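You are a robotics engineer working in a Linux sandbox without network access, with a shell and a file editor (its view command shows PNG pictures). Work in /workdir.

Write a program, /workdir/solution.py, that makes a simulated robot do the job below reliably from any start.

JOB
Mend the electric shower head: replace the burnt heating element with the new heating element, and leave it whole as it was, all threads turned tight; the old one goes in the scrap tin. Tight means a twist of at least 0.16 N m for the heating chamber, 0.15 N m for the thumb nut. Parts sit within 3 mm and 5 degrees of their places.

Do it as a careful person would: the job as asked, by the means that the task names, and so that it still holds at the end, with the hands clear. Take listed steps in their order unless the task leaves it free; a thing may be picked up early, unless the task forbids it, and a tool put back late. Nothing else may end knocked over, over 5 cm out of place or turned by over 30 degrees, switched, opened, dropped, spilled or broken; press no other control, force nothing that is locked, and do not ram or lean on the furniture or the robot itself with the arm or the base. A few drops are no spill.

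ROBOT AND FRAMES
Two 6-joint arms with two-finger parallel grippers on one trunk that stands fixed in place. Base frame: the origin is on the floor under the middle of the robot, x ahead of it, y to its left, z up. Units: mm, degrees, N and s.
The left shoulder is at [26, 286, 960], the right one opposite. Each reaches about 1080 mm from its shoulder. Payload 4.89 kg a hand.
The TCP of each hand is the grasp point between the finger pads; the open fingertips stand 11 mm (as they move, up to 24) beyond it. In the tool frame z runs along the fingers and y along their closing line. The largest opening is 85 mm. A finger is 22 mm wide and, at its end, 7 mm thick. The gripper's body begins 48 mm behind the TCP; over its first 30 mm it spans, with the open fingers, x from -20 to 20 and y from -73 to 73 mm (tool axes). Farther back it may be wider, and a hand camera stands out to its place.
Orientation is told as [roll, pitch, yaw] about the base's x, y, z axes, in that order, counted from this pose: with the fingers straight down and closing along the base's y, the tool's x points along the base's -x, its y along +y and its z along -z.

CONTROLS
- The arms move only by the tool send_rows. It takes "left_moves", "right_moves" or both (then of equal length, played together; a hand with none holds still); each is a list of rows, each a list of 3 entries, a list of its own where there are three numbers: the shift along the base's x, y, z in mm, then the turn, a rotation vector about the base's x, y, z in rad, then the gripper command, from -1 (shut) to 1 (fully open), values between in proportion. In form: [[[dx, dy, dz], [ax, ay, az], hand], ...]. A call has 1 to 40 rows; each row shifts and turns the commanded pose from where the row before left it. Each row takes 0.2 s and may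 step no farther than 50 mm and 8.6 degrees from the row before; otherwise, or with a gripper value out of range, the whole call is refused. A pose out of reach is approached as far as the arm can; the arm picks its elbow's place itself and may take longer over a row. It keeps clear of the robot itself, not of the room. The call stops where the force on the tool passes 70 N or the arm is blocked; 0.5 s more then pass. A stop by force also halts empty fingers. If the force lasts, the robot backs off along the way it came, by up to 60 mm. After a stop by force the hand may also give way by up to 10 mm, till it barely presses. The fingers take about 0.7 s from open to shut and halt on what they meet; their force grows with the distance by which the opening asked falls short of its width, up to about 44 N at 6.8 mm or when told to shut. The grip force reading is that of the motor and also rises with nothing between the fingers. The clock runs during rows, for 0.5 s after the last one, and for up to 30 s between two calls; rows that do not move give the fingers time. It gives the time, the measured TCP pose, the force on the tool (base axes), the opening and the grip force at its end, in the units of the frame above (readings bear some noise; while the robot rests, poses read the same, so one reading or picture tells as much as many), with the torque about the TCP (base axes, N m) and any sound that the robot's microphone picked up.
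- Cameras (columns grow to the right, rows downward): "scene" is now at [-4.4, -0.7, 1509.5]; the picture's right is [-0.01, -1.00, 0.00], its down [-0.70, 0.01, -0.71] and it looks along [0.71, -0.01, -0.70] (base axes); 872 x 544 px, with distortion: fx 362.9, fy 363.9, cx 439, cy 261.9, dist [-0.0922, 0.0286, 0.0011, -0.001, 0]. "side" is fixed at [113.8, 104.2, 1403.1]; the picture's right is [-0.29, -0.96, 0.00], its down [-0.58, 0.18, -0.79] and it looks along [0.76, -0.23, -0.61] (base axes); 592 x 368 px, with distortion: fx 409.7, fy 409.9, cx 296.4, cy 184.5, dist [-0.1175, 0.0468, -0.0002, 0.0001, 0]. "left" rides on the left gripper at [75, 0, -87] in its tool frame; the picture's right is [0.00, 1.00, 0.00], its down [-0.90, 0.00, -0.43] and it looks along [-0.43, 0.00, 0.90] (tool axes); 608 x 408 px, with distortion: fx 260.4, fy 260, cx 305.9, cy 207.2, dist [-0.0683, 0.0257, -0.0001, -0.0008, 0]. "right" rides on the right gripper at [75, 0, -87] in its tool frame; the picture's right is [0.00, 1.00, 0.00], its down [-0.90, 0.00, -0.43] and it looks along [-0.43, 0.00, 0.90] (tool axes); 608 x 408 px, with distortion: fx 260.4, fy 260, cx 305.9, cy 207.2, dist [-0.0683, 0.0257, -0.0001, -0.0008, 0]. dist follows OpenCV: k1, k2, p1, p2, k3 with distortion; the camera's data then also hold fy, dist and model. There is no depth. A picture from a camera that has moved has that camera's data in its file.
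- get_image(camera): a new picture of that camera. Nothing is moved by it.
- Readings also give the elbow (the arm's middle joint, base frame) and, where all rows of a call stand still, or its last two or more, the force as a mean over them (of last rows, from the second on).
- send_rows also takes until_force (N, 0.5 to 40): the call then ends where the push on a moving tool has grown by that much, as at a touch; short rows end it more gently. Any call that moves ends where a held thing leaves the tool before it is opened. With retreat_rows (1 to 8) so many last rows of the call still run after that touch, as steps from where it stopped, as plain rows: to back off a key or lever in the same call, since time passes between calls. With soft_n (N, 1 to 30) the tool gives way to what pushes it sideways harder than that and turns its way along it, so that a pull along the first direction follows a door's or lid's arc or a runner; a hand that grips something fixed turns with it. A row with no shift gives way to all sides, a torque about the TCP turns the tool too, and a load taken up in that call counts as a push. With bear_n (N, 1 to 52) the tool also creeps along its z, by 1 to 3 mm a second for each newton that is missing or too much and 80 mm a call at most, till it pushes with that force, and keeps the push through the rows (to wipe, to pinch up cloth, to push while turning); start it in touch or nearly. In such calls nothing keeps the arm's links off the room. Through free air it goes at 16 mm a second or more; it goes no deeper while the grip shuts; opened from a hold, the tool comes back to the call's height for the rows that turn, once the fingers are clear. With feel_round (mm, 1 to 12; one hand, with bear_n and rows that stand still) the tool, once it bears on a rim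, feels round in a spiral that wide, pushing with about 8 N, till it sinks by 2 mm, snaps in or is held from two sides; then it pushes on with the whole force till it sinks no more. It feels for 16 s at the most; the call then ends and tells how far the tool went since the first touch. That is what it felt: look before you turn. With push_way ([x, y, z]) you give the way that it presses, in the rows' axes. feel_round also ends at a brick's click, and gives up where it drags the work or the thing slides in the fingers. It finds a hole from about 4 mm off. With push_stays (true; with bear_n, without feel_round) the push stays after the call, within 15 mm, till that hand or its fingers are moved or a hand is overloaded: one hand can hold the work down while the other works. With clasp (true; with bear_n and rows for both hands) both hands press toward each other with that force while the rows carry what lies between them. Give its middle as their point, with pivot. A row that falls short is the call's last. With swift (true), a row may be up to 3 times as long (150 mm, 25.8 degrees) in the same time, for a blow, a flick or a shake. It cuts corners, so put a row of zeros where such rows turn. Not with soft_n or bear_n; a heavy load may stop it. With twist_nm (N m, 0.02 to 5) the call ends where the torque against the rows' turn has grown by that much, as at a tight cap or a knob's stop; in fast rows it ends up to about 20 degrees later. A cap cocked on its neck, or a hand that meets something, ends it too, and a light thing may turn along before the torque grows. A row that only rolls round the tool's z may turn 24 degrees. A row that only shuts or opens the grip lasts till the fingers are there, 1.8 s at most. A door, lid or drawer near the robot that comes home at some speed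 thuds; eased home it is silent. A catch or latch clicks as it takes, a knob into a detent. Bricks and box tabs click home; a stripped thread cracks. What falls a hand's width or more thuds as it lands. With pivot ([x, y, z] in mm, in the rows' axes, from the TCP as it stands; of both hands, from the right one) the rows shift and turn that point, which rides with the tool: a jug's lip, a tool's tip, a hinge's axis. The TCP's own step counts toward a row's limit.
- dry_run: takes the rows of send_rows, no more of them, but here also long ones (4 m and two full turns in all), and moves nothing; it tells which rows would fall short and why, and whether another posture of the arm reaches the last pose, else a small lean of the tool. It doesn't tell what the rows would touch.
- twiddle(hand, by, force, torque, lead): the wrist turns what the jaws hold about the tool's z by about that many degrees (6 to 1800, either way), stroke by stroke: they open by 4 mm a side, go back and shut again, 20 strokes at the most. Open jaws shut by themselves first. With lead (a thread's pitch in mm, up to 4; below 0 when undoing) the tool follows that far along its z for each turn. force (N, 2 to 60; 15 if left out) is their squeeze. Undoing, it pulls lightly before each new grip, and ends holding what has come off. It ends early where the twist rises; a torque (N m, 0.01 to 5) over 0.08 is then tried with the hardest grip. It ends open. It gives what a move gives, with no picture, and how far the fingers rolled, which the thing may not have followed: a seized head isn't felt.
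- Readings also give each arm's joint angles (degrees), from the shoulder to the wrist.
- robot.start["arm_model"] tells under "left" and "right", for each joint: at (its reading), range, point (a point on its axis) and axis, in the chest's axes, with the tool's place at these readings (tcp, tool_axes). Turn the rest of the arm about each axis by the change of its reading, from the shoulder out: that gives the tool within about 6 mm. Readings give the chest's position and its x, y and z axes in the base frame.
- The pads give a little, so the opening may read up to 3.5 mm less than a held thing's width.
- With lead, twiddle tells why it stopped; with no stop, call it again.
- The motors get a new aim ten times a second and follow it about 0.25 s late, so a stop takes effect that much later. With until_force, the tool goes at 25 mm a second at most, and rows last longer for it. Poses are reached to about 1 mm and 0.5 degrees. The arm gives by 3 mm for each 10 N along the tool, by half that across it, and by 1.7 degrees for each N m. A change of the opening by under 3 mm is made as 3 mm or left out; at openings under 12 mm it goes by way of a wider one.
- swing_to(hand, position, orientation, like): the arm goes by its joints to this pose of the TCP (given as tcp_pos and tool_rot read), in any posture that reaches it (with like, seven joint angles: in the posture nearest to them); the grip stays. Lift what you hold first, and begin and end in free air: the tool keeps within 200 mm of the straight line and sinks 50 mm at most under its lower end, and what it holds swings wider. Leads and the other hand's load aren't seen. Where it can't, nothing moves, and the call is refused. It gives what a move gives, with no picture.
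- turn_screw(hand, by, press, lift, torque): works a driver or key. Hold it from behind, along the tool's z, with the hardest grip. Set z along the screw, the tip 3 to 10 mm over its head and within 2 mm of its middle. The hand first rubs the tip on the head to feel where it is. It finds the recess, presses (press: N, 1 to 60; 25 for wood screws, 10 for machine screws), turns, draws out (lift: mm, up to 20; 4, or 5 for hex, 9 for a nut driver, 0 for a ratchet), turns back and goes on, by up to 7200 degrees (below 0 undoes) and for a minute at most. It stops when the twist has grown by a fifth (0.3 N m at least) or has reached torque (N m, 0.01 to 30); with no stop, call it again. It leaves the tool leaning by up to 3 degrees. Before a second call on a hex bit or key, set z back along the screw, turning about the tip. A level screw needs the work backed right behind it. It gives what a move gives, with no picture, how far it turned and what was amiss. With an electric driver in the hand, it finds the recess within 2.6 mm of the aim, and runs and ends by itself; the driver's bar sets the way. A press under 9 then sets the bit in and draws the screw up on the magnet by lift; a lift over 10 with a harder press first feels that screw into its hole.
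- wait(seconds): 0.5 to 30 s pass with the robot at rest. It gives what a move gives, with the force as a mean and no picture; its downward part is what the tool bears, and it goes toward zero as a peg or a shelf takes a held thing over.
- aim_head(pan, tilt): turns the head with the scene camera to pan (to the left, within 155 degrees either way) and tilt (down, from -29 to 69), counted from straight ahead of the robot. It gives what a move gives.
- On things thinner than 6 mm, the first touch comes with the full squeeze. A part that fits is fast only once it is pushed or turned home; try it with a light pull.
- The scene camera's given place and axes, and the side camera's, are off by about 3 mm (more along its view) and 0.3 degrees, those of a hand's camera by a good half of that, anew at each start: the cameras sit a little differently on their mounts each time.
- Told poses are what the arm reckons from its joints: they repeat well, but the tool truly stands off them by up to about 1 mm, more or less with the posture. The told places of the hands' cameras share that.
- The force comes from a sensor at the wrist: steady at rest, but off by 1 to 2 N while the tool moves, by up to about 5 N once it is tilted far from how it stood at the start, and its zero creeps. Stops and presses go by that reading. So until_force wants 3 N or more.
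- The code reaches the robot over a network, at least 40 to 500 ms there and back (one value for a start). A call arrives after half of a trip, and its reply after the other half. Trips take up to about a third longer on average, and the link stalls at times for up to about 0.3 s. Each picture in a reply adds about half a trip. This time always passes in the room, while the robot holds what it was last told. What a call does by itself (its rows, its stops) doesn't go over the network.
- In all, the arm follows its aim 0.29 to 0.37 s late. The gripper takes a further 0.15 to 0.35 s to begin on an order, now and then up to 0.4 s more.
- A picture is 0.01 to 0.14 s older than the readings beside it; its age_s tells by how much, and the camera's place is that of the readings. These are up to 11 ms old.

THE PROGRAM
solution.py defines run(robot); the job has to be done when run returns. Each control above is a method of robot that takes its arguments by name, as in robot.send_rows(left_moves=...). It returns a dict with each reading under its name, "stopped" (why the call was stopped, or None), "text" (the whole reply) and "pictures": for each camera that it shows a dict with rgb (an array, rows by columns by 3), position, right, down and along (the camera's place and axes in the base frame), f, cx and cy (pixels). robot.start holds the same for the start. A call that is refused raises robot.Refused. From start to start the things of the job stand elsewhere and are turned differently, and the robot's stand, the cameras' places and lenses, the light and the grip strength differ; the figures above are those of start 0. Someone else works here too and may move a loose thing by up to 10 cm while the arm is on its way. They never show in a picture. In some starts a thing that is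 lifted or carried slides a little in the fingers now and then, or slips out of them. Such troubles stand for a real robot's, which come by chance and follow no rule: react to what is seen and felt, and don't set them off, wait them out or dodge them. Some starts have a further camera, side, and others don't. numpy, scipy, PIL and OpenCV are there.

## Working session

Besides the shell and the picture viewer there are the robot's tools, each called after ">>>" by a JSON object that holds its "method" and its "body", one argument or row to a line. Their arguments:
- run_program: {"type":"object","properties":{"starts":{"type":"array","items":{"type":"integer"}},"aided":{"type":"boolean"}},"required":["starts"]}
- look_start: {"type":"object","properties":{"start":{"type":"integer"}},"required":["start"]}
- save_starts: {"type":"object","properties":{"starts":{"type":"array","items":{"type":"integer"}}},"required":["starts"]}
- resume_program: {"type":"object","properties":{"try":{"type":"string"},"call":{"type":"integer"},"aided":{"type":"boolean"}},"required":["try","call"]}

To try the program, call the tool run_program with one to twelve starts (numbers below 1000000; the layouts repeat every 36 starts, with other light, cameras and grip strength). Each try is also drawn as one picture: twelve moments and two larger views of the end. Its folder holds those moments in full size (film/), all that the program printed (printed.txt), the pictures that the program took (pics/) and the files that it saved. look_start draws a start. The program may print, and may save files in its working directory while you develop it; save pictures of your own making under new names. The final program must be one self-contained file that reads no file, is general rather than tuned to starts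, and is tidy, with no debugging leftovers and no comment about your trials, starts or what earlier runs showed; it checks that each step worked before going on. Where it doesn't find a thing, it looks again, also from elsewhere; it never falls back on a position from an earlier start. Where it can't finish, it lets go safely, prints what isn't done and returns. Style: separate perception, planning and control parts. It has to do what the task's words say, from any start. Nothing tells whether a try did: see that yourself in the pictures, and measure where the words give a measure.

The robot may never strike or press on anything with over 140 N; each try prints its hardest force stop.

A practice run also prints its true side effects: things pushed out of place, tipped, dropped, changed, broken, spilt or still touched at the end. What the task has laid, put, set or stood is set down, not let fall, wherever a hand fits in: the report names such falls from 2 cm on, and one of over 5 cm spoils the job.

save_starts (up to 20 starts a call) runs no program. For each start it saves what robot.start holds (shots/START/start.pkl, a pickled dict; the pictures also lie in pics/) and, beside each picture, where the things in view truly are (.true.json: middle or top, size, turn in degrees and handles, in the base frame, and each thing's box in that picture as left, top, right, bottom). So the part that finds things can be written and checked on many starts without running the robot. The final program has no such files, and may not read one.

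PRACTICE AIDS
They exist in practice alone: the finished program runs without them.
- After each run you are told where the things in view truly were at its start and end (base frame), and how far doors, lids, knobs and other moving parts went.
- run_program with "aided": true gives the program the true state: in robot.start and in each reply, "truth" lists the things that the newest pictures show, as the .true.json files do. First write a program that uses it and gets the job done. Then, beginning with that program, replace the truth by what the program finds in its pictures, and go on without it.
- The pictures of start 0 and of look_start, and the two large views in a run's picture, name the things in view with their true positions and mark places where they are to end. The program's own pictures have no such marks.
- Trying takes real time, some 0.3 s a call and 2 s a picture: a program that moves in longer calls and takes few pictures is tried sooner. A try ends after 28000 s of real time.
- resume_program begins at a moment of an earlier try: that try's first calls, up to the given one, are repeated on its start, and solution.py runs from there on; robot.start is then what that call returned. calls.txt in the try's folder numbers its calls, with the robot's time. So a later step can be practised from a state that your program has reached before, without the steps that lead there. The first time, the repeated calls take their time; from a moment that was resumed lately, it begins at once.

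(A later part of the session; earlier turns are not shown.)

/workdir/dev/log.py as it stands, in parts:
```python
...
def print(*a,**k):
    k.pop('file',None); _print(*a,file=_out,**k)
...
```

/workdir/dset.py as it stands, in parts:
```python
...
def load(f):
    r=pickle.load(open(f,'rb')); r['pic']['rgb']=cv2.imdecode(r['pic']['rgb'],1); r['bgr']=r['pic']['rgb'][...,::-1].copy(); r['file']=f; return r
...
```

```bash
cd /workdir && cat src/40_kin.py src/45_plan.py src/50_control.py
```

```text
# ======================================================================================
# Planning
# ======================================================================================

class Kinematics:
    """Closed-form model of one arm, in its elbow-up posture, and the balls that fill its shape."""

    def __init__(self, start, hand):
        model = start["arm_model"][hand]
        points = np.array(model["point"], float)
        axes = np.array(model["axis"], float)
        self.side = 1.0 if hand == "right" else -1.0
        self.shoulder = points[0] + np.array(start["chest position"])
        across = axes[1]
        flat = points - np.outer(points @ across, across)
        tool_z = axes[6] * self.side
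        self.upper = np.linalg.norm(flat[3] - flat[1])
        self.fore = np.linalg.norm(flat[4] - flat[3])
        self.wrist = abs((points[6] - points[5]) @ axes[5])
        self.flange = (np.array(model["tcp"]) - points[5]) @ tool_z
        self.offset = (points[5] - points[0]) @ across
        self.limits = np.array(model["range"], float)[[0, 1, 3, 4, 5, 6]]

    def solve(self, positions, axes):
        """Joint angles (n by 6) and the arm's joints in space for n poses; NaN where out of reach."""
        positions, axes = np.reshape(positions, (-1, 3)), np.reshape(axes, (-1, 3, 3))
        tool_x, tool_z = axes[:, :, 0], axes[:, :, 2]
        centre = positions - self.flange * tool_z
        rel = centre - self.shoulder
        with np.errstate(invalid="ignore", divide="ignore"):
            swing = np.arctan2(rel[:, 1], rel[:, 0]) - np.arcsin(self.offset / np.hypot(rel[:, 0], rel[:, 1]))
            out = np.stack([np.cos(swing), np.sin(swing), 0 * swing], 1)
            across = np.cross(UP, out)
            link = np.cross(tool_z, across)
            link /= np.linalg.norm(link, axis=1, keepdims=True)
            knee = centre - self.wrist * link
            far, high = np.sum((knee - self.shoulder) * out, 1), knee[:, 2] - self.shoulder[2]
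            bend = np.arccos((far ** 2 + high ** 2 - self.upper ** 2 - self.fore ** 2) / (2 * self.upper * self.fore))
            lift = np.arctan2(far, high) - np.arctan2(self.fore * np.sin(bend), self.upper + self.fore * np.cos(bend))
            nod = lift + bend - np.arctan2(-link[:, 2], np.sum(link * out, 1))
            lean = np.arccos(self.side * np.sum(tool_z * across, 1))
        roll = self.side * np.arctan2(np.sum(np.cross(-link, tool_x) * tool_z, 1), -np.sum(link * tool_x, 1))
        angles = np.degrees(np.stack([self.side * swing, lift, bend, nod, lean, roll], 1))
        elbow = self.shoulder + self.upper * (np.sin(lift)[:, None] * out + np.cos(lift)[:, None] * UP)
        return angles, dict(across=across * self.side, elbow=elbow, knee=knee, link=link, centre=centre)

    def reaches(self, positions, axes, wrist=3.0):
        """Whether each pose is reached with the elbow bent and every joint short of its end."""
        angles, _ = self.solve(positions, axes)
        spare = np.array([4, 4, 14, 4, 4, wrist])
        with np.errstate(invalid="ignore"):
            inside = np.all((angles > self.limits[:, 0] + spare) & (angles < self.limits[:, 1] - spare), 1)
            return inside & (np.abs(angles[:, 4] - 90) < 68)

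    def wrist_angle(self, pose):
        """The last joint's angle, counted as a turn about the tool's z."""
        return float(self.solve(pose.position, pose.axes)[0][0, 5] * self.side)

    def glide(self, start, goal, step):
        """Poses at even steps from one pose to another, rolling the way round that the last joint allows."""
        normal = np.cross(start.axes[:, 2], goal.axes[:, 2])
        angle = np.arctan2(np.linalg.norm(normal), start.axes[:, 2] @ goal.axes[:, 2])
        swing = normal / max(np.linalg.norm(normal), 1e-9) * angle
        roll = bearing((start.axes.T @ Rotation.from_rotvec(-swing).as_matrix() @ goal.axes)[:, 0])
        roll += 360 * np.round(np.nan_to_num(self.wrist_angle(goal) - self.wrist_angle(start) - roll) / 360)
        shift = goal.position - start.position
        count = int(np.ceil(max(np.linalg.norm(shift) / step, np.hypot(np.degrees(angle), roll) / 8.3, 1)))
        return [Pose(start.position + shift * share,
                     Rotation.from_rotvec(swing * share).as_matrix() @ start.axes @ turn(UP, roll * share))
                for share in np.arange(1, count + 1) / count]

    def balls(self, positions, axes, opening, grasp=None):
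        """Centres (n by m by 3) and radii (m) of balls that cover the arm, its hand and what it holds."""
        positions, axes = np.reshape(positions, (-1, 3)), np.reshape(axes, (-1, 3, 3))
        _, j = self.solve(positions, axes)
        tool_z, across = axes[:, :, 2], j["across"]
        links = [(self.shoulder + 138 * across, j["elbow"] + 138 * across, 62, 8),
                 (j["elbow"] + 150 * across, j["elbow"] - 20 * across, 62, 4),
                 (j["elbow"] + 7 * across, j["knee"] - 127 * across, 46, 10),
                 (j["knee"] - 145 * across, j["knee"], 46, 5),
                 (j["knee"] - 25 * j["link"], j["centre"], 46, 4),
                 (j["centre"] - 25 * tool_z, j["centre"] + 95 * tool_z, 46, 4)]
        centres = [a + (b - a) * t for a, b, _, n in links for t in np.linspace(0, 1, n)]
        radii = [r for _, _, r, n in links for _ in range(n)]
        hand = np.concatenate([hand_balls(opening), grasp.balls()]) if grasp else hand_balls(opening)
        in_space = positions[:, None] + np.einsum("nij,mj->nmi", axes, hand[:, :3])
        return np.concatenate([np.stack(centres, 1), in_space], 1), np.concatenate([radii, hand[:, 3]])


def hand_balls(opening):
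    """Balls (x, y, z, radius in the tool's frame) that cover the gripper and its camera."""
    half, tip = opening / 2, finger_reach(opening)
    balls = [(0, 0, -118, 42), (0, 0, -92, 40), (0, 0, -72, 28), (52, 0, -112, 20), (78, 0, -96, 24),
             (-42, -10, -118, 20), (-42, 10, -118, 20), (-42, -10, -98, 20), (-42, 10, -98, 20)]
    for side in (-1, 1):
        balls += [(x, side * (half + 4), tip - z, 7) for x in (-6, 6) for z in (6, 18, 30)]
        balls += [(x, side * (half + 12), tip - 48, 14) for x in (-7, 7)]
        balls += [(0, side * (half * 0.5 + 36), -42, 17), (0, side * (half * 0.25 + 44), -68, 19)]
    return np.array(balls, float)



def gaps_to_posts(centres, radii, posts):
    """For each pose, the least gap between its balls and some upright cylinders."""
    low, high = centres.min((0, 1)) - 150, centres.max((0, 1)) + 150
    posts = posts[np.all((posts[:, :2] > low[:2]) & (posts[:, :2] < high[:2]), 1) & (posts[:, 3] > low[2])]
    gaps = np.full(len(centres), 100.0)
    for x, y, radius, top in posts:
        aside = np.hypot(centres[..., 0] - x, centres[..., 1] - y) - radius
        above = centres[..., 2] - top
        gap = np.hypot(np.maximum(aside, 0), np.maximum(above, 0)) + np.minimum(np.maximum(aside, above), 0)
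        gaps = np.minimum(gaps, (gap - radii).min(1))
    return gaps


def gaps_to_balls(centres, radii, other_centres, other_radii):
    gaps = cdist(centres.reshape(-1, 3), other_centres.reshape(-1, 3)).reshape(centres.shape[:2] + (-1,))
    return (gaps - radii[:, None] - np.ravel(other_radii)).min((1, 2))


class Planner:
    """Chooses poses and ways that an arm reaches, and that keep it clear of the things and of the other arm."""
    ARM_GAP = 8.0       # wanted between the two arms on top of what is wanted between an arm and a thing

    def __init__(self, layout, arms):
        self.layout, self.arms = layout, arms

    def gaps(self, arm, poses, opening, grasp=None, but=()):
        """The room round the arm, and round what it holds, in each pose; far below zero if out of reach."""
        positions, axes = np.array([p.position for p in poses]), np.array([p.axes for p in poses])
        gaps = np.full(len(poses), -999.0)
        good = arm.model.reaches(positions, axes)
        if good.any():
            centres, radii = arm.model.balls(positions[good], axes[good], opening, grasp)
            other = next(each for each in self.arms.values() if each is not arm)
            gaps[good] = np.minimum(gaps_to_posts(centres, radii, self.layout.obstacles(but)),
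                                    gaps_to_balls(centres, radii, *other.balls()) - self.ARM_GAP)
        return gaps

    def route(self, arm, goal, grasp=None, but=(), wanted=14.0):
        """Corners of a low way through free air to a pose, or None."""
        start, best = arm.pose, (0.0, None)
        opening = arm.opening
        ends = self.gaps(arm, [start, goal], opening, grasp, but)
        if ends[1] < 0:
            return None
        wanted = min(wanted, ends.min() - 1.0)
        lowest = max(start.position[2], goal.position[2])
        ways = [[goal]]
        for height in np.arange(lowest, max(lowest + 1, TABLE_Z + 360), 20.0):
            up, over = start.raised(height - start.position[2]), goal.raised(height - goal.position[2])
            ways += [[up, over, goal], [up, Pose(up.position, goal.axes), over, goal],
                     [up, Pose(over.position, start.axes), over, goal]]
        for corners in ways:
            poses = [pose for a, b in zip([start] + corners, corners) for pose in arm.model.glide(a, b, 12.0)]
            gap = self.gaps(arm, poses, opening, grasp, but).min()
            if gap >= wanted:
                return corners
            best = max(best, (gap, corners), key=lambda pair: pair[0])
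        return best[1]

    def best_yaw(self, arm, poses_at, opening, grasp=None, but=(), yaws=None, prefer=None):
        """The yaw whose poses, as poses_at(yaw) gives them, leave room and lie near a preferred yaw."""
        prefer = arm.pose.yaw if prefer is None else prefer
        yaws = prefer + np.arange(-180.0, 180.0, 15.0) if yaws is None else np.asarray(yaws, float)
        poses = [poses_at(yaw) for yaw in yaws]
        gaps = self.gaps(arm, sum(poses, []), opening, grasp, but).reshape(len(yaws), -1).min(1)
        best = np.argmax(np.minimum(gaps, 16.0) - np.abs(wrap(yaws - prefer)) / 45.0)
        return float(yaws[best]), float(gaps[best])

    def hold_poses(self):
        """Poses in which the left hand takes the pipe and leaves the right hand room to turn, the best first."""
        left, right, head = self.arms["left"], self.arms["right"], self.layout.head
        pipe, across = at(heading(head.yaw), 0), at(heading(head.yaw + 90), 0)
        grip = head.point(PIPE_GRIP, 0, PIPE_HEIGHT)
        work = [Pose.upright(head.xy, TABLE_Z + CHAMBER.seat + CHAMBER.hang + lift, yaw)
                for lift in (0, 50, 100) for yaw in range(0, 360, 20)]
        centres, radii = right.model.balls([p.position for p in work], [p.axes for p in work], CHAMBER.width + 16)
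        busy = np.isfinite(centres).all((1, 2))
        found = []
        for lean, roll, flip in product(range(20, 66, 4), range(-48, 49, 8), (0, 180)):
            pose = Pose.upright(grip, grip[2] + 13.0, head.yaw + flip).turned(across, lean, grip).turned(pipe, roll, grip)
            way = [pose, pose.advanced(-15), pose.advanced(-30), self.hold_approach(pose)]
            positions, axes = [p.position for p in way], [p.axes for p in way]
            if not left.model.reaches(positions, axes, wrist=12.0).all():
                continue
            balls, sizes = left.model.balls(positions, axes, PIPE_OPENING)
            sizes_seen = np.broadcast_to(radii, centres.shape[:2])[busy]
            to_things = gaps_to_posts(balls, sizes, self.layout.obstacles(but=("pipe",))).min()
            to_table = (balls[..., 2] - sizes).min() - TABLE_Z
            to_right = gaps_to_balls(balls[::3], sizes, centres[busy], sizes_seen).min()
            if min(to_things - 4, to_table - 1, to_right - 8) > 0:
                worth = min(to_things, 18) + min(to_table, 8) + min(to_right, 26) - abs(roll) / 5 - abs(lean - 50) / 10
                found.append((worth, pose))
        return [pose for _, pose in sorted(found, key=lambda pair: -pair[0])]

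    @staticmethod
    def hold_approach(pose):
        return pose.advanced(-45).raised(25)

    def resting_place(self, grasp):
        """A free spot on the table near the head for the held part, with the yaw to set it down in."""
        arm, part, head = self.arms["right"], grasp.part, self.layout.head
        places = grid(head.xy, 300, 300, 12).reshape(-1, 2)
        posts = self.layout.obstacles()
        room = np.minimum((cdist(places, posts[:, :2]) - posts[:, 2]).min(1), self.layout.table.room_at(places) - 15)
        reach = np.linalg.norm(places - arm.model.shoulder[:2], axis=1)
        cost = np.linalg.norm(places - head.xy, axis=1) + np.maximum(reach - 820, 0)
        for margin, wanted in ((42, 15), (30, 10), (18, 6)):
            free = np.flatnonzero(room > part.radius + margin)
            for xy in places[free[np.argsort(cost[free])]][:250]:
                def column(yaw):
                    return [grasp.upright(xy, TABLE_Z + lift, yaw) for lift in (0, 40, 80, STUD_TOP + 15)]

                if self.gaps(arm, column(arm.pose.yaw)[::3], part.width).min() > -200:
                    yaw, gap = self.best_yaw(arm, column, part.width + 26, grasp)
                    if gap > wanted:
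                        return Spot(xy, yaw)
        raise Failure(f"there is no free place for the {part.name}")

    def tin_pose(self, grasp):
        """A pose that lays the held element, leaning far over, on the tin's floor."""
        arm, tin = self.arms["right"], self.layout.tin
        found = []
        for lean, way, flip in product(range(20, 56, 5), range(-90, 91, 15), (0, 180)):
            outward = bearing(tin.xy - arm.model.shoulder[:2]) + way
            foot = at(tin.xy + 18 * heading(outward), TABLE_Z + TIN_FLOOR + 6)
            pose = grasp.pose_for(foot, tool_axes(outward, -lean) @ turn(UP, flip))
            gap = self.gaps(arm, [pose, pose.raised(35), pose.raised(70)], grasp.part.width + 14, grasp).min()
            found.append((min(gap, 14.0) * 2 - abs(lean - 40) / 2 - abs(way) / 15, gap, pose))
        _, gap, pose = max(found, key=lambda entry: entry[0])
        if gap < 1:
            raise Failure("the scrap tin is out of reach")
        return pose


# ======================================================================================
# Control
# ======================================================================================

class Arm:
    """Moves one arm and its fingers, and gives its readings."""
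    GIVE = 0.3      # mm for each N along the tool

    def __init__(self, rig, hand):
        self.rig, self.hand = rig, hand
        self.model = Kinematics(rig.readings, hand)
        self.aim, self.asked = self.pose, self.opening
        self.holding = False

    def _reading(self, name):
        return self.rig.readings[f"{self.hand}_{name}"]

    @property
    def pose(self):
        return Pose(np.array(self._reading("tcp_pos"), float), tool_axes(*self._reading("tool_rot")[::-1]))

    @property
    def opening(self):
        return float(self._reading("gripper_width"))

    @property
    def lift(self):
        """The upward force on the tool."""
        return float(self._reading("wrist_force")[2])

    @property
    def twist(self):
        """The torque on the tool about the vertical."""
        return float(self._reading("ft_torque")[2])

    def balls(self):
        centres, radii = self.model.balls(self.pose.position, self.pose.axes, self.opening)
        return centres[0], radii

    def send(self, steps, still=0, **options):
        """Run steps of (shift, rotation vector), then rest for some rows. Returns why it stopped, or None."""
        fingers = float(np.clip(self.asked / 42.5 - 1, -1, 1))
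        steps = list(steps) + [(np.zeros(3), np.zeros(3))] * still
        for first in range(0, len(steps), 40):
            batch = steps[first:first + 40]
            rows = [[shift.tolist(), rotation.tolist(), fingers] for shift, rotation in batch]
            reply = self.rig.call("send_rows", **{f"{self.hand}_moves": rows}, **options)
            stopped = reply["stopped"] or next((name for name in reply if "out of reach" in name), None)
            self._note(batch, stopped, options)
            if stopped:
                return stopped
        return None

    def _note(self, steps, stopped, options):
        """Keep track of the commanded pose, which the measured one follows only to about a millimetre."""
        start, seen = self.aim, self.pose
        for shift, rotation in steps:
            self.aim = Pose(self.aim.position + shift, Rotation.from_rotvec(rotation).as_matrix() @ self.aim.axes)
        if stopped and "until_force" in options and "row's line" in stopped:
            line = self.aim.position - start.position
            self.aim = start.shifted(line * ((seen.position - start.position) @ line) / (line @ line))
        elif stopped or "feel_round" in options:
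            self.aim = seen
        elif "bear_n" in options:
            self.aim = self.aim.raised(seen.position[2] - self.GIVE * options["bear_n"] - self.aim.position[2])

    def follow(self, poses, **options):
        steps = [(b.position - a.position, Rotation.from_matrix(b.axes @ a.axes.T).as_rotvec())
                 for a, b in zip([self.aim] + poses, poses)]
        return self.send(steps, **options)

    def move(self, corners, step=45.0):
        """Go through free air along straight lines, pausing at each corner. Returns why it stopped, or None."""
        poses, here = [], self.aim
        for corner in corners:
            if np.linalg.norm(corner.position - here.position) + 100 * np.abs(corner.axes - here.axes).max() > 0.3:
                poses += ([here] if poses else []) + self.model.glide(here, corner, step)
                here = corner
        stopped = self.follow(poses)
        if np.linalg.norm(self.pose.position - self.aim.position) > 1.3 and not stopped:
            self.aim = self.pose
            stopped = self.follow(self.model.glide(self.aim, here, step))
        return stopped

    def feel(self, goal, force, step=5.0):
        """Go slowly toward a pose till something is touched. Returns why it stopped, or None."""
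        return self.follow(self.model.glide(self.aim, goal, step), until_force=force)

    def nudge(self, height, step=1.5, still=2):
        """Raise (or lower) the commanded pose, whatever load the tool bears."""
        count = int(np.ceil(abs(height) / step))
        return self.send([(UP * height / count, np.zeros(3))] * count, still)

    def roll(self, degrees, rise=0.0, step=22.0, **options):
        """Turn the upright tool about the vertical, anticlockwise as seen from above."""
        count = max(int(np.ceil(abs(degrees) / step)), 1)
        return self.send([(UP * rise / count, UP * np.radians(degrees) / count)] * count, **options)

    def roll_room(self):
        """How far the upright tool can still turn clockwise (below zero) and anticlockwise."""
        wrist = self.model.wrist_angle(self.pose)
        return wrist - WRIST_RANGE, wrist + WRIST_RANGE

    def rest(self):
        """Stand still for a moment, so that the force readings are steady."""
        self.send([], still=3)

    def open(self, opening):
        self.asked, self.holding = min(opening, 85.0), False
        if abs(self.opening - self.asked) > 2:
            self.send([], still=2)

    def grip(self, width, squeeze=0.0):
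        """Shut the fingers, and tell whether they hold something of that width."""
        self.asked = squeeze
        self.send([], still=2)
        self.holding = self.holds(width)
        return self.holding

    def holds(self, width):
        return -2.8 < self.opening - width < 2.5


class Rig:
    """The robot, with its latest readings, its arms and its cameras."""

    def __init__(self, robot):
        self.robot, self.readings = robot, dict(robot.start)
        self.arms = {hand: Arm(self, hand) for hand in ("left", "right")}
        self.mount = np.zeros(6)

    def call(self, control, **arguments):
        reply = getattr(self.robot, control)(**arguments)
        self.readings.update(reply)
        return reply

    def view(self, camera, picture):
        arms = {hand: (arm.pose, arm.opening, *arm.balls()) for hand, arm in self.arms.items()}
        view = View(picture, arms, camera if camera in arms else None)
        return view.correct(self.mount) if camera == "right" else view

    def look(self, camera="right"):
        return self.view(camera, self.call("get_image", camera=camera)["pictures"][camera])

    def face(self, xy):
        """Turn the scene camera toward a place on the table."""
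        sight = at(xy, TABLE_Z) - self.robot.start["pictures"]["scene"]["position"]
        self.call("aim_head", pan=bearing(sight), tilt=min(bearing((np.hypot(*sight[:2]), -sight[2])), 65.0))
```

```bash
cd /workdir && cat src/60_job.py
```

```text
# ======================================================================================
# The job
# ======================================================================================

SEARCH_OFFSETS = sorted(grid((0, 0), 1.8, 1.8, 0.9).reshape(-1, 2), key=np.linalg.norm)[:21]


class Repair:
    """Takes the shower head apart, swaps the element and builds the head up again."""
    LEFT_REST = Pose.upright((450, 420), 1080, 0)
    OVERVIEW_Z = 1045.0
    HOVER = 42.0        # of the TCP over a thing that is looked at

    def __init__(self, robot):
        self.rig = Rig(robot)
        self.left, self.right = self.rig.arms["left"], self.rig.arms["right"]
        self.layout = Layout(TableMap())
        self.planner = Planner(self.layout, self.rig.arms)
        self.grasp = None
        self.hold = None
        self.blade = 0.0

    def run(self):
        self.survey()
        self.measure_head()
        for part in (NUT, SEAL, FACE, SIEVE, CHAMBER):
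            self.bring(part, self.lay_aside)
        self.bring(OLD, self.scrap)
        self.bring(NEW, self.plug_in)
        for part in (CHAMBER, SIEVE, FACE, SEAL, NUT):
            self.bring(part, self.put_on)
        self.release_head()
        self.check_head(self.rig.look())

    def bring(self, part, deliver):
        if part in self.layout.fitted:
            self.take_off(part)
        elif part in self.layout.laid:
            self.pick_up(part)
        else:
            self.fetch_spare()
        deliver(part)

    # ---- moving ----

    def go(self, goal, but=()):
        """Take the right hand, with what it holds, through free air to a pose."""
        corners = self.planner.route(self.right, goal, self.grasp, but)
        if corners is None:
            raise Failure("the right hand has no free way")
        if self.right.move(corners, 32.0 if self.grasp else 45.0):
            raise Setback("the right hand was stopped on its way")

    def rise(self, z, step=15.0):
        """Take the right hand straight up to a height."""
        if self.right.move([self.right.aim.raised(max(z - self.right.aim.position[2], 0))], step):
            raise Setback("the right hand was stopped as it rose")

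    # ---- looking ----

    def survey(self):
        views = [self.rig.view(camera, self.rig.robot.start["pictures"][camera]) for camera in ("scene", "left", "right")]
        for view in views:
            self.layout.table.add(view)
        self.layout.table.outline()
        head, _, _ = find_things(views, self.layout.table)
        self.left.move([self.LEFT_REST])
        outward = bearing(head.xy - self.right.model.shoulder[:2])
        self.right.move([Pose.upright(head.xy - 130 * heading(outward), self.OVERVIEW_Z, outward)])
        self.rig.face(head.xy)
        views += [self.rig.look(camera) for camera in ("scene", "right")]
        for view in views[3:]:
            self.layout.table.add(view)
        self.layout.head, self.layout.block, self.layout.tin = find_things(views, self.layout.table)
        self.map_table()

    def map_table(self):
        layout = self.layout
        layout.table.outline()
        layout.table.sort_out([(layout.head.xy, 125), (layout.block.xy, 65), (layout.tin.xy, 100)])

    def measure_head(self):
        """Look at the head from all round, which also tells how the camera sits on the hand."""
        views = []
        middle = bearing(self.layout.head.xy - self.right.model.shoulder[:2]) - 10
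        for z, turn_by in ((960, -45), (960, 135), (900, 45), (900, -135)):
            self.go(Pose.upright(self.layout.head.xy, z, middle + turn_by))
            views.append(self.rig.look())
            self.layout.table.add(views[-1])
            self.check_head(views[-1])
        self.layout.head, self.rig.mount = calibrate(views, self.layout.head)
        self.map_table()

    def check_head(self, view):
        """See where the head is. Returns how far it is from where it was taken to be."""
        old, new = self.layout.head, find_head(view, self.layout.head, self.layout.fitted)
        if new is None:
            raise Setback("the shower head is not where it was")
        self.layout.head = new
        return max(distance(old.xy, new.xy), distance(old.point(PIPE_GRIP, 0, 0), new.point(PIPE_GRIP, 0, 0)) / 2)

    def check_grasp(self, view):
        """See and feel how the held part sits in the fingers."""
        part = self.grasp.part
        self.grasp = find_held(view, part) if self.right.holds(part.width) else None
        if self.grasp is None:
            raise Setback(f"the {part.name} has left the fingers")

    def head_top(self):
        return TABLE_Z + max([BODY_HEIGHT] + [part.seat + part.height for part in self.layout.fitted])

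    def over_head(self, part, opening, yaws=None, prefer=None):
        """Bring the right hand over the head, turned so that it can go down to a part's seat, and look."""
        grasp = self.grasp or Grasp.centred(part)
        for _ in range(5):
            head = self.layout.head
            over = self.head_top() + (16.0 if self.grasp else self.HOVER - part.hang)
            yaw, _ = self.planner.best_yaw(
                self.right, lambda yaw: [grasp.upright(head.xy, z, yaw) for z in (over, TABLE_Z + part.seat)],
                opening, but=PARTS, yaws=None if yaws is None else head.yaw + yaws, prefer=prefer)
            self.go(grasp.upright(head.xy, over, yaw))
            if not self.grasp:
                self.right.open(opening)
            view = self.rig.look()
            if self.grasp:
                self.check_grasp(view)
            if self.check_head(view) < 4.0:
                return
        raise Setback("the shower head does not stay in its place")

    # ---- the left hand ----

    def hold_head(self):
        """Take the head by its pipe, while the right hand's camera watches from above."""
        for _ in range(4):
            self.left.open(PIPE_OPENING)
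            for pose in self.planner.hold_poses():
                corners = self.planner.route(self.left, self.planner.hold_approach(pose), wanted=35.0)
                if corners:
                    break
            else:
                raise Failure("the left hand cannot reach the pipe")
            self.hold = pose
            if self.left.move(corners):
                raise Failure("the left hand was stopped on its way")
            if self.check_head(self.rig.look()) > 3.0:
                self.release_head()
                raise Setback("the shower head was moved")
            if not self.left.feel(pose, 12.0) and self.left.grip(2 * PIPE_RADIUS):
                return
            self.release_head()
        raise Failure("the left hand got no hold on the pipe")

    def release_head(self):
        if self.hold:
            self.left.open(PIPE_OPENING)
            if (self.left.move([self.planner.hold_approach(self.hold)], 15.0)
                    or self.left.move(self.planner.route(self.left, self.LEFT_REST, wanted=35.0))):
                raise Failure("the left hand was stopped on its way back")
            self.hold = None

    # ---- the right hand ----

    def close_on(self, part, pose):
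        """Go down round a part, and take it."""
        if self.right.feel(pose, 8.0):
            self.right.move([self.right.aim.raised(30)], 15.0)
            raise Setback(f"the fingers met something over the {part.name}")
        if not self.right.grip(part.width, part.squeeze):
            raise Setback(f"the fingers missed the {part.name}")

    def let_go(self, part, top):
        self.right.open(part.width + 16)
        self.grasp = None
        self.rise(top + self.HOVER, 20.0)

    def foot_height(self):
        """Of the held part, over the table."""
        return self.right.pose.point(self.grasp.foot)[2] - TABLE_Z

    def take_off(self, part):
        """Free a part from the head and lift it clear."""
        layout, right = self.layout, self.right
        self.over_head(part, part.width + 18, prefer=None if self.hold else layout.head.yaw + 90)
        if not self.hold:
            self.hold_head()
            self.over_head(part, part.width + 18)
        if part.pitch:
            self.unscrew(part)
        else:
            self.close_on(part, Grasp.centred(part).upright(layout.head.xy, TABLE_Z + part.seat, right.aim.yaw))
        self.grasp = Grasp.centred(part)
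        layout.fitted.remove(part)
        right.nudge(12.0, 2.0, 0)
        self.rise(self.head_top() + 16 + part.hang, 12.0)
        self.check_grasp(self.rig.look())

    def regrip(self, part, rise, clockwise):
        """Open, turn the wrist back as far as it goes, and take the part again."""
        right = self.right
        right.open(part.width + 14)
        right.roll(right.roll_room()[0 if clockwise else 1])
        self.close_on(part, Grasp.centred(part).upright(self.layout.head.xy, TABLE_Z + part.seat + rise, right.aim.yaw))

    def on_thread(self):
        """Try the held part with a light pull."""
        self.right.rest()
        before = self.right.lift
        self.right.nudge(3.5, still=3)
        caught = before - self.right.lift > 2.5
        self.right.nudge(-3.5, still=0)
        return caught

    def unscrew(self, part):
        right, rise = self.right, 0.0
        for stroke in range(int(part.thread / part.pitch * 1.1) + 5):
            self.regrip(part, min(rise, part.thread), clockwise=True)
            if stroke == 0:
                right.roll(30.0, step=5.0)
            turn_by = right.roll_room()[1]
            right.roll(turn_by, part.pitch * turn_by / 360, 18.0)
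            rise += part.pitch * turn_by / 360
            if rise > part.thread - 1.5 * part.pitch and not self.on_thread():
                return
        raise Failure(f"the {part.name} does not come off its thread")

    def lay_aside(self, part):
        right = self.right
        spot = self.planner.resting_place(self.grasp)
        self.go(self.grasp.upright(spot.xy, TABLE_Z + 16, spot.yaw))
        self.check_grasp(self.rig.look())
        self.go(self.grasp.upright(spot.xy, TABLE_Z + 7, spot.yaw))
        if not right.feel(self.grasp.upright(spot.xy, TABLE_Z - 6, spot.yaw), 3.5, 2.0):
            raise Setback(f"the {part.name} did not meet the table")
        self.layout.laid[part] = spot
        self.let_go(part, TABLE_Z + part.height + 10)
        spot.xy = find_part(self.rig.look(), part, spot.xy).xy

    def scrap(self, part):
        right = self.right
        pose = self.planner.tin_pose(self.grasp)
        self.go(pose.raised(70))
        view = self.rig.look()
        self.layout.tin = find_tin(view, self.layout.tin)
        self.check_grasp(view)
        pose = self.planner.tin_pose(self.grasp)
        self.go(pose.raised(70))
        right.move([pose.raised(12)], 15.0)
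        right.feel(pose.raised(-12), 3.5, 2.0)
        self.let_go(OLD, right.aim.position[2] + 40)
        self.rig.look()

    def fetch_spare(self):
        layout, right, grasp = self.layout, self.right, Grasp.centred(NEW)
        self.over_head(NEW, right.opening)
        self.release_head()
        for _ in range(5):
            def poses_at(yaw):
                return [grasp.upright(layout.block.xy, TABLE_Z + ELEMENT_IN_BLOCK + lift, yaw) for lift in (0, 50, 70)]

            yaw, _ = self.planner.best_yaw(right, poses_at, 60.0, but=(NEW,), yaws=layout.block.yaw + np.arange(0, 360, 90))
            self.go(poses_at(yaw)[-1])
            right.open(60.0)
            block, layout.block = layout.block, find_block(self.rig.look(), layout.block)
            if distance(block.xy, layout.block.xy) < 4:
                break
        self.close_on(NEW, grasp.upright(layout.block.xy, TABLE_Z + ELEMENT_IN_BLOCK, right.aim.yaw))
        self.grasp, layout.spare_in_block = grasp, False
        right.nudge(14.0, 3.0, 0)
        self.rise(right.aim.position[2] + 40)
        view = self.rig.look()
        self.blade = find_slot(view, layout.block) - right.pose.yaw
        self.check_grasp(view)

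    def lower_into_place(self, part, yaw, rim, seat):
        """Lower the held part past a rim to where it first rests. If it meets the rim, try spots close by."""
        right, head = self.right, self.layout.head
        for offset in SEARCH_OFFSETS:
            xy = head.xy + offset
            right.move([self.grasp.upright(xy, TABLE_Z + rim + 5, yaw)], 12.0)
            right.feel(self.grasp.upright(xy, TABLE_Z + seat - 7, yaw), 4.0, 2.5)
            print("PECK", part.name, offset, (right.pose.point(self.grasp.foot)[:2] - head.xy).round(2), round(self.foot_height() - seat, 1))
            if self.foot_height() < (rim + seat) / 2 or part is NEW and self.wind_in():
                return
            right.move([right.aim.raised(4.0)])
        raise Setback(f"the {part.name} does not go on")

    def wind_in(self):
        """Turn the element to and fro on the socket's rim, with a light push, till its blade drops in."""
        right, start = self.right, self.foot_height()
        for turn_by in (7, -7, -7, -7, -7, 21, 7, 7, 7):
            right.roll(turn_by, step=1.2 if abs(turn_by) < 10 else 4.0, bear_n=5.0)
            if self.foot_height() < start - 3.0:
                right.rest()
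                while abs(right.twist) > 0.06:
                    right.roll(1.5 * np.sign(right.twist), still=2)
                return True
        return False

    def plug_in(self, part):
        layout, right = self.layout, self.right
        yaws = np.array([0.0, 180.0]) - self.blade
        self.over_head(part, part.width + 16, yaws)
        if not self.hold:
            self.hold_head()
            self.over_head(part, part.width + 16, yaws)
        yaw = right.aim.yaw + wrap(layout.head.yaw - self.blade - right.aim.yaw, 180)
        self.lower_into_place(part, yaw, SOCKET_TOP, part.seat + 1.5)
        right.rest()
        for _ in range(12):
            right.nudge(-1.5)
            if right.lift > 22:
                break
        right.nudge(right.lift * right.GIVE, 3.0)
        right.nudge(1.5, still=3)
        right.nudge(-1.5, still=3)
        layout.fitted.append(part)
        self.let_go(part, self.head_top())
        self.check_head(self.rig.look())

    def pick_up(self, part):
        layout, right, grasp = self.layout, self.right, Grasp.centred(part)
        for _ in range(5):
            spot = layout.laid[part]
            yaw, _ = self.planner.best_yaw(right, lambda yaw: [grasp.upright(spot.xy, TABLE_Z + lift, yaw) for lift in (0, 40, 80)],
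                                           part.width + 24, but=(part,))
            self.go(Pose.upright(spot.xy, TABLE_Z + part.height + 10 + self.HOVER, yaw))
            right.open(part.width + 24)
            layout.laid[part] = Spot(find_part(self.rig.look(), part, spot.xy).xy, yaw)
            if distance(spot.xy, layout.laid[part].xy) < 5:
                break
        self.close_on(part, grasp.upright(layout.laid[part].xy, TABLE_Z, yaw))
        self.grasp = grasp
        del layout.laid[part]
        self.rise(right.aim.position[2] + 16, 8.0)
        self.check_grasp(self.rig.look())

    def put_on(self, part):
        layout, right = self.layout, self.right
        self.over_head(part, part.width + 16)
        if part.pitch:
            right.roll(right.roll_room()[1])
            view = self.rig.look()
            self.check_grasp(view)
            self.check_head(view)
        rim = SOCKET_TOP if part is CHAMBER else STUD_TOP - (FACE.steps[1][2] - 4 if part is FACE else 0)
        if part is CHAMBER or part is FACE:
            right.feel(self.grasp.upright(layout.head.xy, TABLE_Z + rim + 5, right.aim.yaw), 6.0)
        self.lower_into_place(part, right.aim.yaw, rim + (3 if part is NUT else 0), part.seat + part.thread)
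        layout.fitted.append(part)
        if part.pitch:
            self.screw_on(part)
        self.let_go(part, self.head_top())
        self.check_head(self.rig.look())

    def screw_on(self, part):
        right, rise = self.right, part.thread
        step = 9.0 if part is CHAMBER else 14.0
        for stroke in range(int(part.thread / part.pitch * 1.1) + 5):
            if stroke:
                self.regrip(part, max(rise, 0.0), clockwise=False)
            turn_by = right.roll_room()[0]
            if stroke < 2:
                stopped = right.roll(turn_by, step=step, bear_n=4.0, twist_nm=0.11)
            else:
                stopped = right.roll(turn_by, part.pitch * turn_by / 360, step, twist_nm=0.11)
            rise += part.pitch * turn_by / 360
            if stopped:
                break
        for _ in range(30):
            if right.roll_room()[0] > -4:
                self.regrip(part, 0.0, clockwise=False)
            right.roll(-4.0, still=3)
            if right.twist > part.twist:
                return


def run(robot):
    Repair(robot).run()
```

```bash
cd /workdir && cat dev/log.py dev/aided.py dev/catch.py dset.py t_over.py lib.py mk.sh mont.py
```

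```text
# ---------------- dev: logging and data set ----------------
import pickle, sys, traceback
_n=[0]
_out=open('log.txt','w',buffering=1); _print=print
def print(*a,**k):
    k.pop('file',None); _print(*a,file=_out,**k)
_init=Repair.__init__; _job=[]
def _keep(self,robot): _job.append(self); _init(self,robot)
Repair.__init__=_keep
def _where():
    f=sys._getframe(2); names=[]
    while f:
        s=f.f_locals.get('self')
        if type(s).__name__=='Repair' and f.f_code.co_name not in('run','go','<lambda>'):
            p=f.f_locals.get('part'); names.append(f.f_code.co_name+('(%s)'%p.name.split()[-1 if 'element' not in p.name else 0] if isinstance(p,Part) else ''))
        f=f.f_back
    return '/'.join(names[::-1])
_call=Rig.call; _last_truth={}; _calls=[0]
def _logged(self,control,**a):
    r=_call(self,control,**a); _calls[0]+=1
    h='left' if 'left_moves' in a else 'right'
    if control=='send_rows':
        rows=a[h+'_moves']; d=np.sum([x[0] for x in rows],0); w=np.degrees(np.sum([x[1] for x in rows],0))
        o={k:v for k,v in a.items() if 'moves' not in k}
        print('%3d %6.1f %s %s n%d d%s w%s g%.0f %s -> p%s r%s F%s Tz%.2f w%.1f %s %s'%(_calls[0],r['time'],_where(),h[0].upper(),len(rows),d.round(1).tolist(),w.round().astype(int).tolist(),(rows[-1][2]+1)*42.5,o or '',r[h+'_tcp_pos'],r[h+'_tool_rot'],r[h+'_wrist_force'],r[h+'_ft_torque'][2],r[h+'_gripper_width'],'HEARD '+str(r['heard']) if r.get('heard') else '','STOP '+r['stopped'][:230] if r['stopped'] else ''))
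        odd=[k for k in r if not k.startswith(('time','left_','right_','chest','head','text','stopped','pictures','truth','heard','right joints','left joints'))]
        if odd: print('      ODD',{k:r[k] for k in odd})
    return r
Rig.call=_logged
_view=Rig.view
def _saved(self,camera,picture):
    v=_view(self,camera,picture); truth=self.readings.get('truth') or []
    v.truth={t['name']:t for t in truth}; _n[0]+=1
    job=_job[-1]
    L=job.layout; where=_where()
    rec=dict(camera=camera,where=where,pic={**picture,'rgb':cv2.imencode('.png',picture['rgb'])[1]},truth=v.truth,mount=self.mount,
        arms={h:(a.pose.position,a.pose.axes,a.opening,*a.balls()) for h,a in self.arms.items()},
        fitted=[p.name for p in L.fitted],laid={p.name:s.xy for p,s in L.laid.items()},held=job.grasp and job.grasp.part.name,
        head=L.head and (L.head.xy,L.head.yaw),block=L.block and (L.block.xy,L.block.yaw),tin=L.tin and (L.tin.xy,L.tin.yaw),hold=job.hold is not None)
    pickle.dump(rec,open('d%03d.pkl'%_n[0],'wb'))
    line=''
    for name,t in v.truth.items():
        c=np.array(t.get('centre',t.get('top')),float); old=_last_truth.get(name)
        if job.grasp and name==job.grasp.part.name:
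            p=self.arms['right'].pose; line+=' | HELD %s local %s tilt %s yaw %s'%(name,((c-p.position)@p.axes-[0,0,job.grasp.part.hang-job.grasp.part.height/2]).round(1).tolist(),t.get('tilt'),round(wrap(t.get('yaw',0)-p.yaw)))
        elif old is not None and (np.abs(old[0]-c).max()>1.5 or abs((old[1] or 0)-(t.get('tilt') or 0))>2):
            line+=' | NOW %s %s tilt %s yaw %s'%(name,c.tolist(),t.get('tilt'),t.get('yaw'))
        _last_truth[name]=(c,t.get('tilt'))
    print('%3d    PIC d%03d %s %s%s'%(_calls[0],_n[0],camera,where,line))
    return v
Rig.view=_saved

# ---------------- dev: perception from the truth ----------------
def _xy(t): return np.array(t.get('centre',t.get('top'))[:2],float)
def _all(views):
    T={}
    for v in views: T.update(v.truth)
    return T
def _head(T,fitted):
    b=T['shower body']; pts=[_xy(b)+16*heading(b['yaw'])]+[_xy(T[p.name]) for p in fitted if p.name in T]
    return Spot(np.mean(pts,0),b['yaw']+180)
def find_things(views,table):
    T=_all(views)
    return _head(T,[FACE]),Spot(_xy(T['spares block']),T['spares block']['yaw']),Spot(_xy(T['scrap tin']),T['scrap tin']['yaw'])
def calibrate(views,head): return _head(_all(views),[FACE,NUT]),np.zeros(6)
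def find_head(view,head,fitted): return _head(view.truth,fitted) if 'shower body' in view.truth else head
def find_part(view,part,near): return Spot(_xy(view.truth[part.name]))
def find_tin(view,tin): return Spot(_xy(view.truth['scrap tin']),view.truth['scrap tin']['yaw']) if 'scrap tin' in view.truth else tin
def find_block(view,block): return Spot(_xy(view.truth[NEW.name]),view.truth['spares block']['yaw'])
def find_slot(view,block): return block.yaw
def find_held(view,part):
    g=Grasp.centred(part); t=view.truth.get(part.name)
    if t:
        d=(np.array(t['centre'],float)-view.tool.position)@view.tool.axes-[0,0,part.hang-part.height/2]
        if np.linalg.norm(d)>30: return None
        g.foot=g.foot+np.where(np.abs(d)>1.3,d,0)*[1,0,1]
    return g

# ---------------- dev: show the state at a setback ----------------
def run(robot):
    job=Repair(robot)
    try: job.run()
    except Exception as e:
        print(traceback.format_exc()); _print(repr(e))
        job.rig.call('wait',seconds=2)
        for c in ('right','scene'):
            v=job.rig.look(c)
            for k,t in v.truth.items(): print('   ',c,t)
        job.right.move([job.right.aim.raised(90)],20.)
        v=job.rig.look('right')
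        for k,t in v.truth.items(): print('   ',c,t)
import pickle, glob, cv2, numpy as np, os
def load(f):
    r=pickle.load(open(f,'rb')); r['pic']['rgb']=cv2.imdecode(r['pic']['rgb'],1); r['bgr']=r['pic']['rgb'][...,::-1].copy(); r['file']=f; return r
def files(run): return sorted(glob.glob('runs/%s*/d*.pkl'%run))
def view(r,L=None):
    import lib
    L=L or lib
    arms={h:(L.Pose(a[0],a[1]),a[2],a[3],a[4]) for h,a in r['arms'].items()}
    return L.View(r['pic'],arms,r['camera'] if r['camera'] in arms else None)
def crop(r,v,point,half,size=360):
    u=v.project(np.array(point,float)); s=size/2/half
    M=np.array([[s,0,size/2-s*u[0]],[0,s,size/2-s*u[1]]])
    return cv2.warpAffine(r['bgr'],M,(size,size),flags=cv2.INTER_CUBIC),M
from lib import *
from dset import *
from mont import mont
BY={p.name:p for p in PARTS}
def draw(r,v,shape,pose,half,size=440,z=30):
    im,M=crop(r,v,pose.point((0,0,z)),half,size)
    cl=cv2.warpAffine(v.map('clear'),M,(size,size)); im[cl<.5]=im[cl<.5]*.6+(0,0,70)
    st=pose.point(shape.strokes(v,pose)); e=v.project(st); off,pl=v.edges_near(e.mean(1),normals_of(e),1.5)
    for u,w in zip(e.mean(1),pl): cv2.circle(im,tuple(np.round((M@[*u,1])*8).astype(int)),12,(0,255,0) if w>.5 else (255,0,255),-1,cv2.LINE_AA,3)
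    return im
def spot_fit(v,shape,spot):
    sh=np.column_stack([grid((0,0),5,5,1).reshape(-1,2),np.zeros(121)]); sc=edge_scores([v],shape,spot.pose,sh)
    x=fit_edges([v],shape,lambda x,view:Spot(x[:2],x[2]).pose,[*(spot.xy+sh[sc.argmax(),:2]),spot.yaw],np.array([3,3,3.]))
    return Spot(x[:2],x[2]),sc.max()
if __name__=='__main__':
  ims=[];lab=[]
  for s in (9,):
    R=[load(f) for f in sorted(glob.glob('runs/016_start%d/d*.pkl'%s))]
    for i in (6,7,8,9,16,20,24,28,32,36,42):
        r=R[i-1]; v=view(r); shape=head_shape([BY[n] for n in r['fitted']])
        sp,sc=spot_fit(v,shape,Spot(*r['head'])); ims.append(draw(r,v,shape,sp.pose,115,z=60)); lab.append('%d %.2f %s %.1f'%(i,sc,(sp.xy-r['head'][0]).round(1),sp.yaw-r['head'][1]))
    for i,p,half in ((60,NUT,36),(56,SEAL,36),(48,SIEVE,70),(52,FACE,100),(43,CHAMBER,70)):
        r=R[i-1]; v=view(r); shape=Shape(PIECES[p]); xy=np.array(r['truth'][p.name]['centre'][:2])
        sp,sc=spot_fit(v,shape,Spot(xy)); ims.append(draw(r,v,shape,sp.pose,half,z=p.height/2)); lab.append('%d %.2f %s'%(i,sc,(sp.xy-xy).round(1)))
  mont(ims,'v/m1.png',4,1,None,lab)
import glob
exec(''.join(open(f).read() for f in sorted(glob.glob('/workdir/src/*.py'))))
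#!/bin/bash
# mk.sh [dev files...]
cd /workdir; cat src/*.py > solution.py; for f in "$@"; do cat dev/$f.py >> solution.py; done; python3 -m py_compile solution.py && wc -l solution.py
import sys,cv2,numpy as np
def mont(files,out,cols=3,scale=1.0,crop=None,labels=None):
    ims=[]
    for i,f in enumerate(files):
        im=cv2.imread(f) if isinstance(f,str) else f.copy()
        if crop: im=im[crop[1]:crop[3],crop[0]:crop[2]]
        im=cv2.resize(im,None,fx=scale,fy=scale,interpolation=cv2.INTER_CUBIC if scale>1 else cv2.INTER_AREA)
        lab=labels[i] if labels else (f[-24:] if isinstance(f,str) else str(i))
        cv2.putText(im,lab,(3,14),0,0.45,(0,0,0),3);cv2.putText(im,lab,(3,14),0,0.45,(0,255,255),1)
        ims.append(im)
    h=max(i.shape[0] for i in ims);w=max(i.shape[1] for i in ims)
    rows=(len(ims)+cols-1)//cols
    M=np.zeros((rows*h,cols*w,3),np.uint8)
    for k,i in enumerate(ims): M[k//cols*h:k//cols*h+i.shape[0],k%cols*w:k%cols*w+i.shape[1]]=i
    cv2.imwrite(out,M)
if __name__=='__main__':
    mont(sys.argv[4:],sys.argv[1],int(sys.argv[2]),float(sys.argv[3]))
```

```bash
cd /workdir && cat > t_a.py <<'E'
from lib import *
from dset import *
from mont import mont
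s=10
R=[load(f) for f in sorted(glob.glob('runs/016_start%d/d*.pkl'%s))]
for i,r in enumerate(R): print(i+1,r['camera'],r['where'],len(r['fitted']),r['held'],r['arms']['right'][0].round(),round(r['arms']['right'][2]))
print(R[8]['truth'])
E
python3 t_a.py
```

```text
1 scene survey 6 None [ 568. -371. 1081.] 85
2 left survey 6 None [ 568. -371. 1081.] 85
3 right survey 6 None [ 568. -371. 1081.] 85
4 scene survey 6 None [ 643. -138. 1045.] 85
5 right survey 6 None [ 643. -138. 1045.] 85
6 right measure_head 6 None [759. -82. 960.] 85
7 right measure_head 6 None [760. -82. 960.] 85
8 right measure_head 6 None [759. -82. 900.] 85
9 right measure_head 6 None [760. -82. 900.] 85
10 right bring(nut)/take_off(nut)/over_head(nut) 6 None [759. -82. 901.] 44
11 right bring(nut)/take_off(nut)/hold_head 6 None [759. -83. 901.] 44
12 right bring(nut)/take_off(nut)/over_head(nut) 6 None [760. -82. 902.] 44
13 right bring(nut)/take_off(nut) 5 thumb nut [760. -82. 898.] 26
14 right bring(nut)/lay_aside(nut) 5 thumb nut [747.  26. 786.] 25
15 right bring(nut)/lay_aside(nut) 5 None [747.  26. 806.] 41
16 right bring(ring)/take_off(ring)/over_head(ring) 5 None [760. -82. 898.] 41
17 right bring(ring)/take_off(ring) 4 seal ring [759. -82. 898.] 22
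18 right bring(ring)/lay_aside(ring) 4 seal ring [ 808. -178.  782.] 22
19 right bring(ring)/lay_aside(ring) 4 None [ 808. -178.  800.] 39
20 right bring(face)/take_off(face)/over_head(face) 4 None [759. -82. 898.] 47
21 right bring(face)/take_off(face) 3 spray face [759. -82. 934.] 28
22 right bring(face)/lay_aside(face) 3 spray face [ 807. -286.  818.] 28
23 right bring(face)/lay_aside(face) 3 None [ 807. -286.  840.] 45
24 right bring(disc)/take_off(disc)/over_head(disc) 3 None [759. -82. 898.] 39
25 right bring(disc)/take_off(disc) 2 sieve disc [760. -83. 902.] 21
26 right bring(disc)/lay_aside(disc) 2 sieve disc [ 713. -202.  785.] 21
27 right bring(disc)/lay_aside(disc) 2 None [ 712. -202.  806.] 37
28 right bring(chamber)/take_off(chamber)/over_head(chamber) 2 None [760. -82. 898.] 65
29 right bring(chamber)/take_off(chamber) 1 heating chamber [760. -82. 888.] 48
30 right bring(chamber)/lay_aside(chamber) 1 heating chamber [ 880. -142.  822.] 48
31 right bring(chamber)/lay_aside(chamber) 1 None [ 880. -142.  896.] 64
32 right bring(burnt)/take_off(burnt)/over_head(burnt) 1 None [760. -82. 849.] 42
33 right bring(burnt)/take_off(burnt) 0 burnt heating element [760. -82. 868.] 25
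34 right bring(burnt)/scrap(burnt) 0 burnt heating element [1007. -264.  867.] 25
35 right bring(burnt)/scrap(burnt) 0 None [1006. -264.  877.] 40
36 right bring(new)/fetch_spare/over_head(new) 0 None [760. -82. 832.] 40
37 right bring(new)/fetch_spare 0 None [656.  77. 881.] 60
38 right bring(new)/fetch_spare 0 new heating element [656.  78. 865.] 25
39 right bring(new)/plug_in(new)/over_head(new) 0 new heating element [760. -82. 868.] 25
40 right bring(new)/plug_in(new)/hold_head 0 new heating element [760. -82. 868.] 25
41 right bring(new)/plug_in(new)/over_head(new) 0 new heating element [760. -82. 868.] 25
42 right bring(new)/plug_in(new) 1 None [760. -82. 848.] 40
43 right bring(chamber)/pick_up(chamber) 1 None [ 880. -141.  896.] 72
44 right bring(chamber)/pick_up(chamber) 1 heating chamber [ 880. -142.  822.] 47
45 right bring(chamber)/put_on(chamber)/over_head(chamber) 1 heating chamber [760. -83. 888.] 48
46 right bring(chamber)/put_on(chamber) 1 heating chamber [760. -83. 888.] 48
47 right bring(chamber)/put_on(chamber) 2 None [760. -81. 898.] 64
48 right bring(disc)/pick_up(disc) 2 None [ 712. -202.  807.] 46
49 right bring(disc)/pick_up(disc) 2 sieve disc [ 712. -202.  787.] 22
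50 right bring(disc)/put_on(disc)/over_head(disc) 2 sieve disc [760. -83. 903.] 22
51 right bring(disc)/put_on(disc) 3 None [760. -83. 898.] 38
52 right bring(face)/pick_up(face) 3 None [ 808. -287.  840.] 53
53 right bring(face)/pick_up(face) 3 spray face [ 808. -287.  819.] 29
54 right bring(face)/put_on(face)/over_head(face) 3 spray face [760. -82. 934.] 29
55 right bring(face)/put_on(face) 4 None [760. -82. 898.] 45
56 right bring(ring)/pick_up(ring) 4 None [ 808. -179.  800.] 48
57 right bring(ring)/pick_up(ring) 4 seal ring [ 808. -179.  782.] 21
58 right bring(ring)/put_on(ring)/over_head(ring) 4 seal ring [760. -83. 899.] 21
59 right bring(ring)/put_on(ring) 5 None [760. -83. 898.] 39
60 right bring(nut)/pick_up(nut) 5 None [748.  24. 806.] 49
61 right bring(nut)/pick_up(nut) 5 thumb nut [748.  24. 782.] 25
62 right bring(nut)/put_on(nut)/over_head(nut) 5 thumb nut [760. -83. 898.] 25
63 right bring(nut)/put_on(nut) 5 thumb nut [760. -83. 898.] 25
64 right bring(nut)/put_on(nut) 6 None [760. -83. 902.] 41
65 right  6 None [760. -83. 902.] 41
{'shower body': {'name': 'shower body', 'centre': [744.0, -82.0, 765.0], 'size': [180.0, 98.0, 50.0], 'yaw': -1.0, 'tilt': 0, 'foot_top_z': [740.0, 790.0]}, 'spray face': {'name': 'spray face', 'centre': [760.0, -82.0, 814.0], 'size': [100.0, 98.0, 48.0], 'yaw': -1.0, 'tilt': 0, 'foot_top_z': [790.0, 838.0]}, 'seal ring': {'name': 'seal ring', 'centre': [760.0, -82.0, 842.0], 'size': [23.0, 22.0, 8.0], 'yaw': -1.0, 'tilt': 0, 'foot_top_z': [838.0, 846.0]}, 'new heating element': {'name': 'new heating element', 'centre': [655.0, 77.0, 775.0], 'size': [25.0, 25.0, 53.0], 'yaw': -29.0, 'tilt': 0, 'foot_top_z': [749.0, 802.0]}, 'heating chamber': {'name': 'heating chamber', 'centre': [760.0, -82.0, 804.0], 'size': [48.0, 48.0, 104.0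], 'yaw': -1.0, 'tilt': 0, 'foot_top_z': [752.0, 856.0]}, 'thumb nut': {'name': 'thumb nut', 'centre': [760.0, -82.0, 853.0], 'size': [26.0, 25.0, 14.0], 'yaw': -1.0, 'tilt': 0, 'foot_top_z': [846.0, 860.0]}, 'scrap tin': {'name': 'scrap tin', 'centre': [1023.0, -250.0, 756.0], 'size': [120.0, 90.0, 32.0], 'yaw': -31.0, 'tilt': 0, 'foot_top_z': [740.0, 772.0]}, 'spares block': {'name': 'spares block', 'centre': [655.0, 77.0, 750.0], 'size': [70.0, 70.0, 20.0], 'yaw': -29.0, 'tilt': 0, 'foot_top_z': [740.0, 760.0]}, 'leaflet': {'name': 'leaflet', 'centre': [1032.0, 107.0, 873.0], 'size': [420.0, 193.0, 265.0], 'yaw': -42.0, 'tilt': 0, 'foot_top_z': [740.0, 1005.0]}, 'woven napkin': {'name': 'woven napkin', 'centre': [605.0, 425.0, 768.0], 'corners': [[530.0, 402.0, 777.0], [663.0, 337.0, 768.0], [709.0, 470.0, 740.0], [594.0, 499.0, 784.0]], 'top_z': 820.0, 'own_corners': [[661.0, 440.0, 765.0], [562.0, 417.0, 740.0], [618.0, 342.0, 740.0], [703.0, 456.0, 740.0]], 'lies_open': 0.23}}
```

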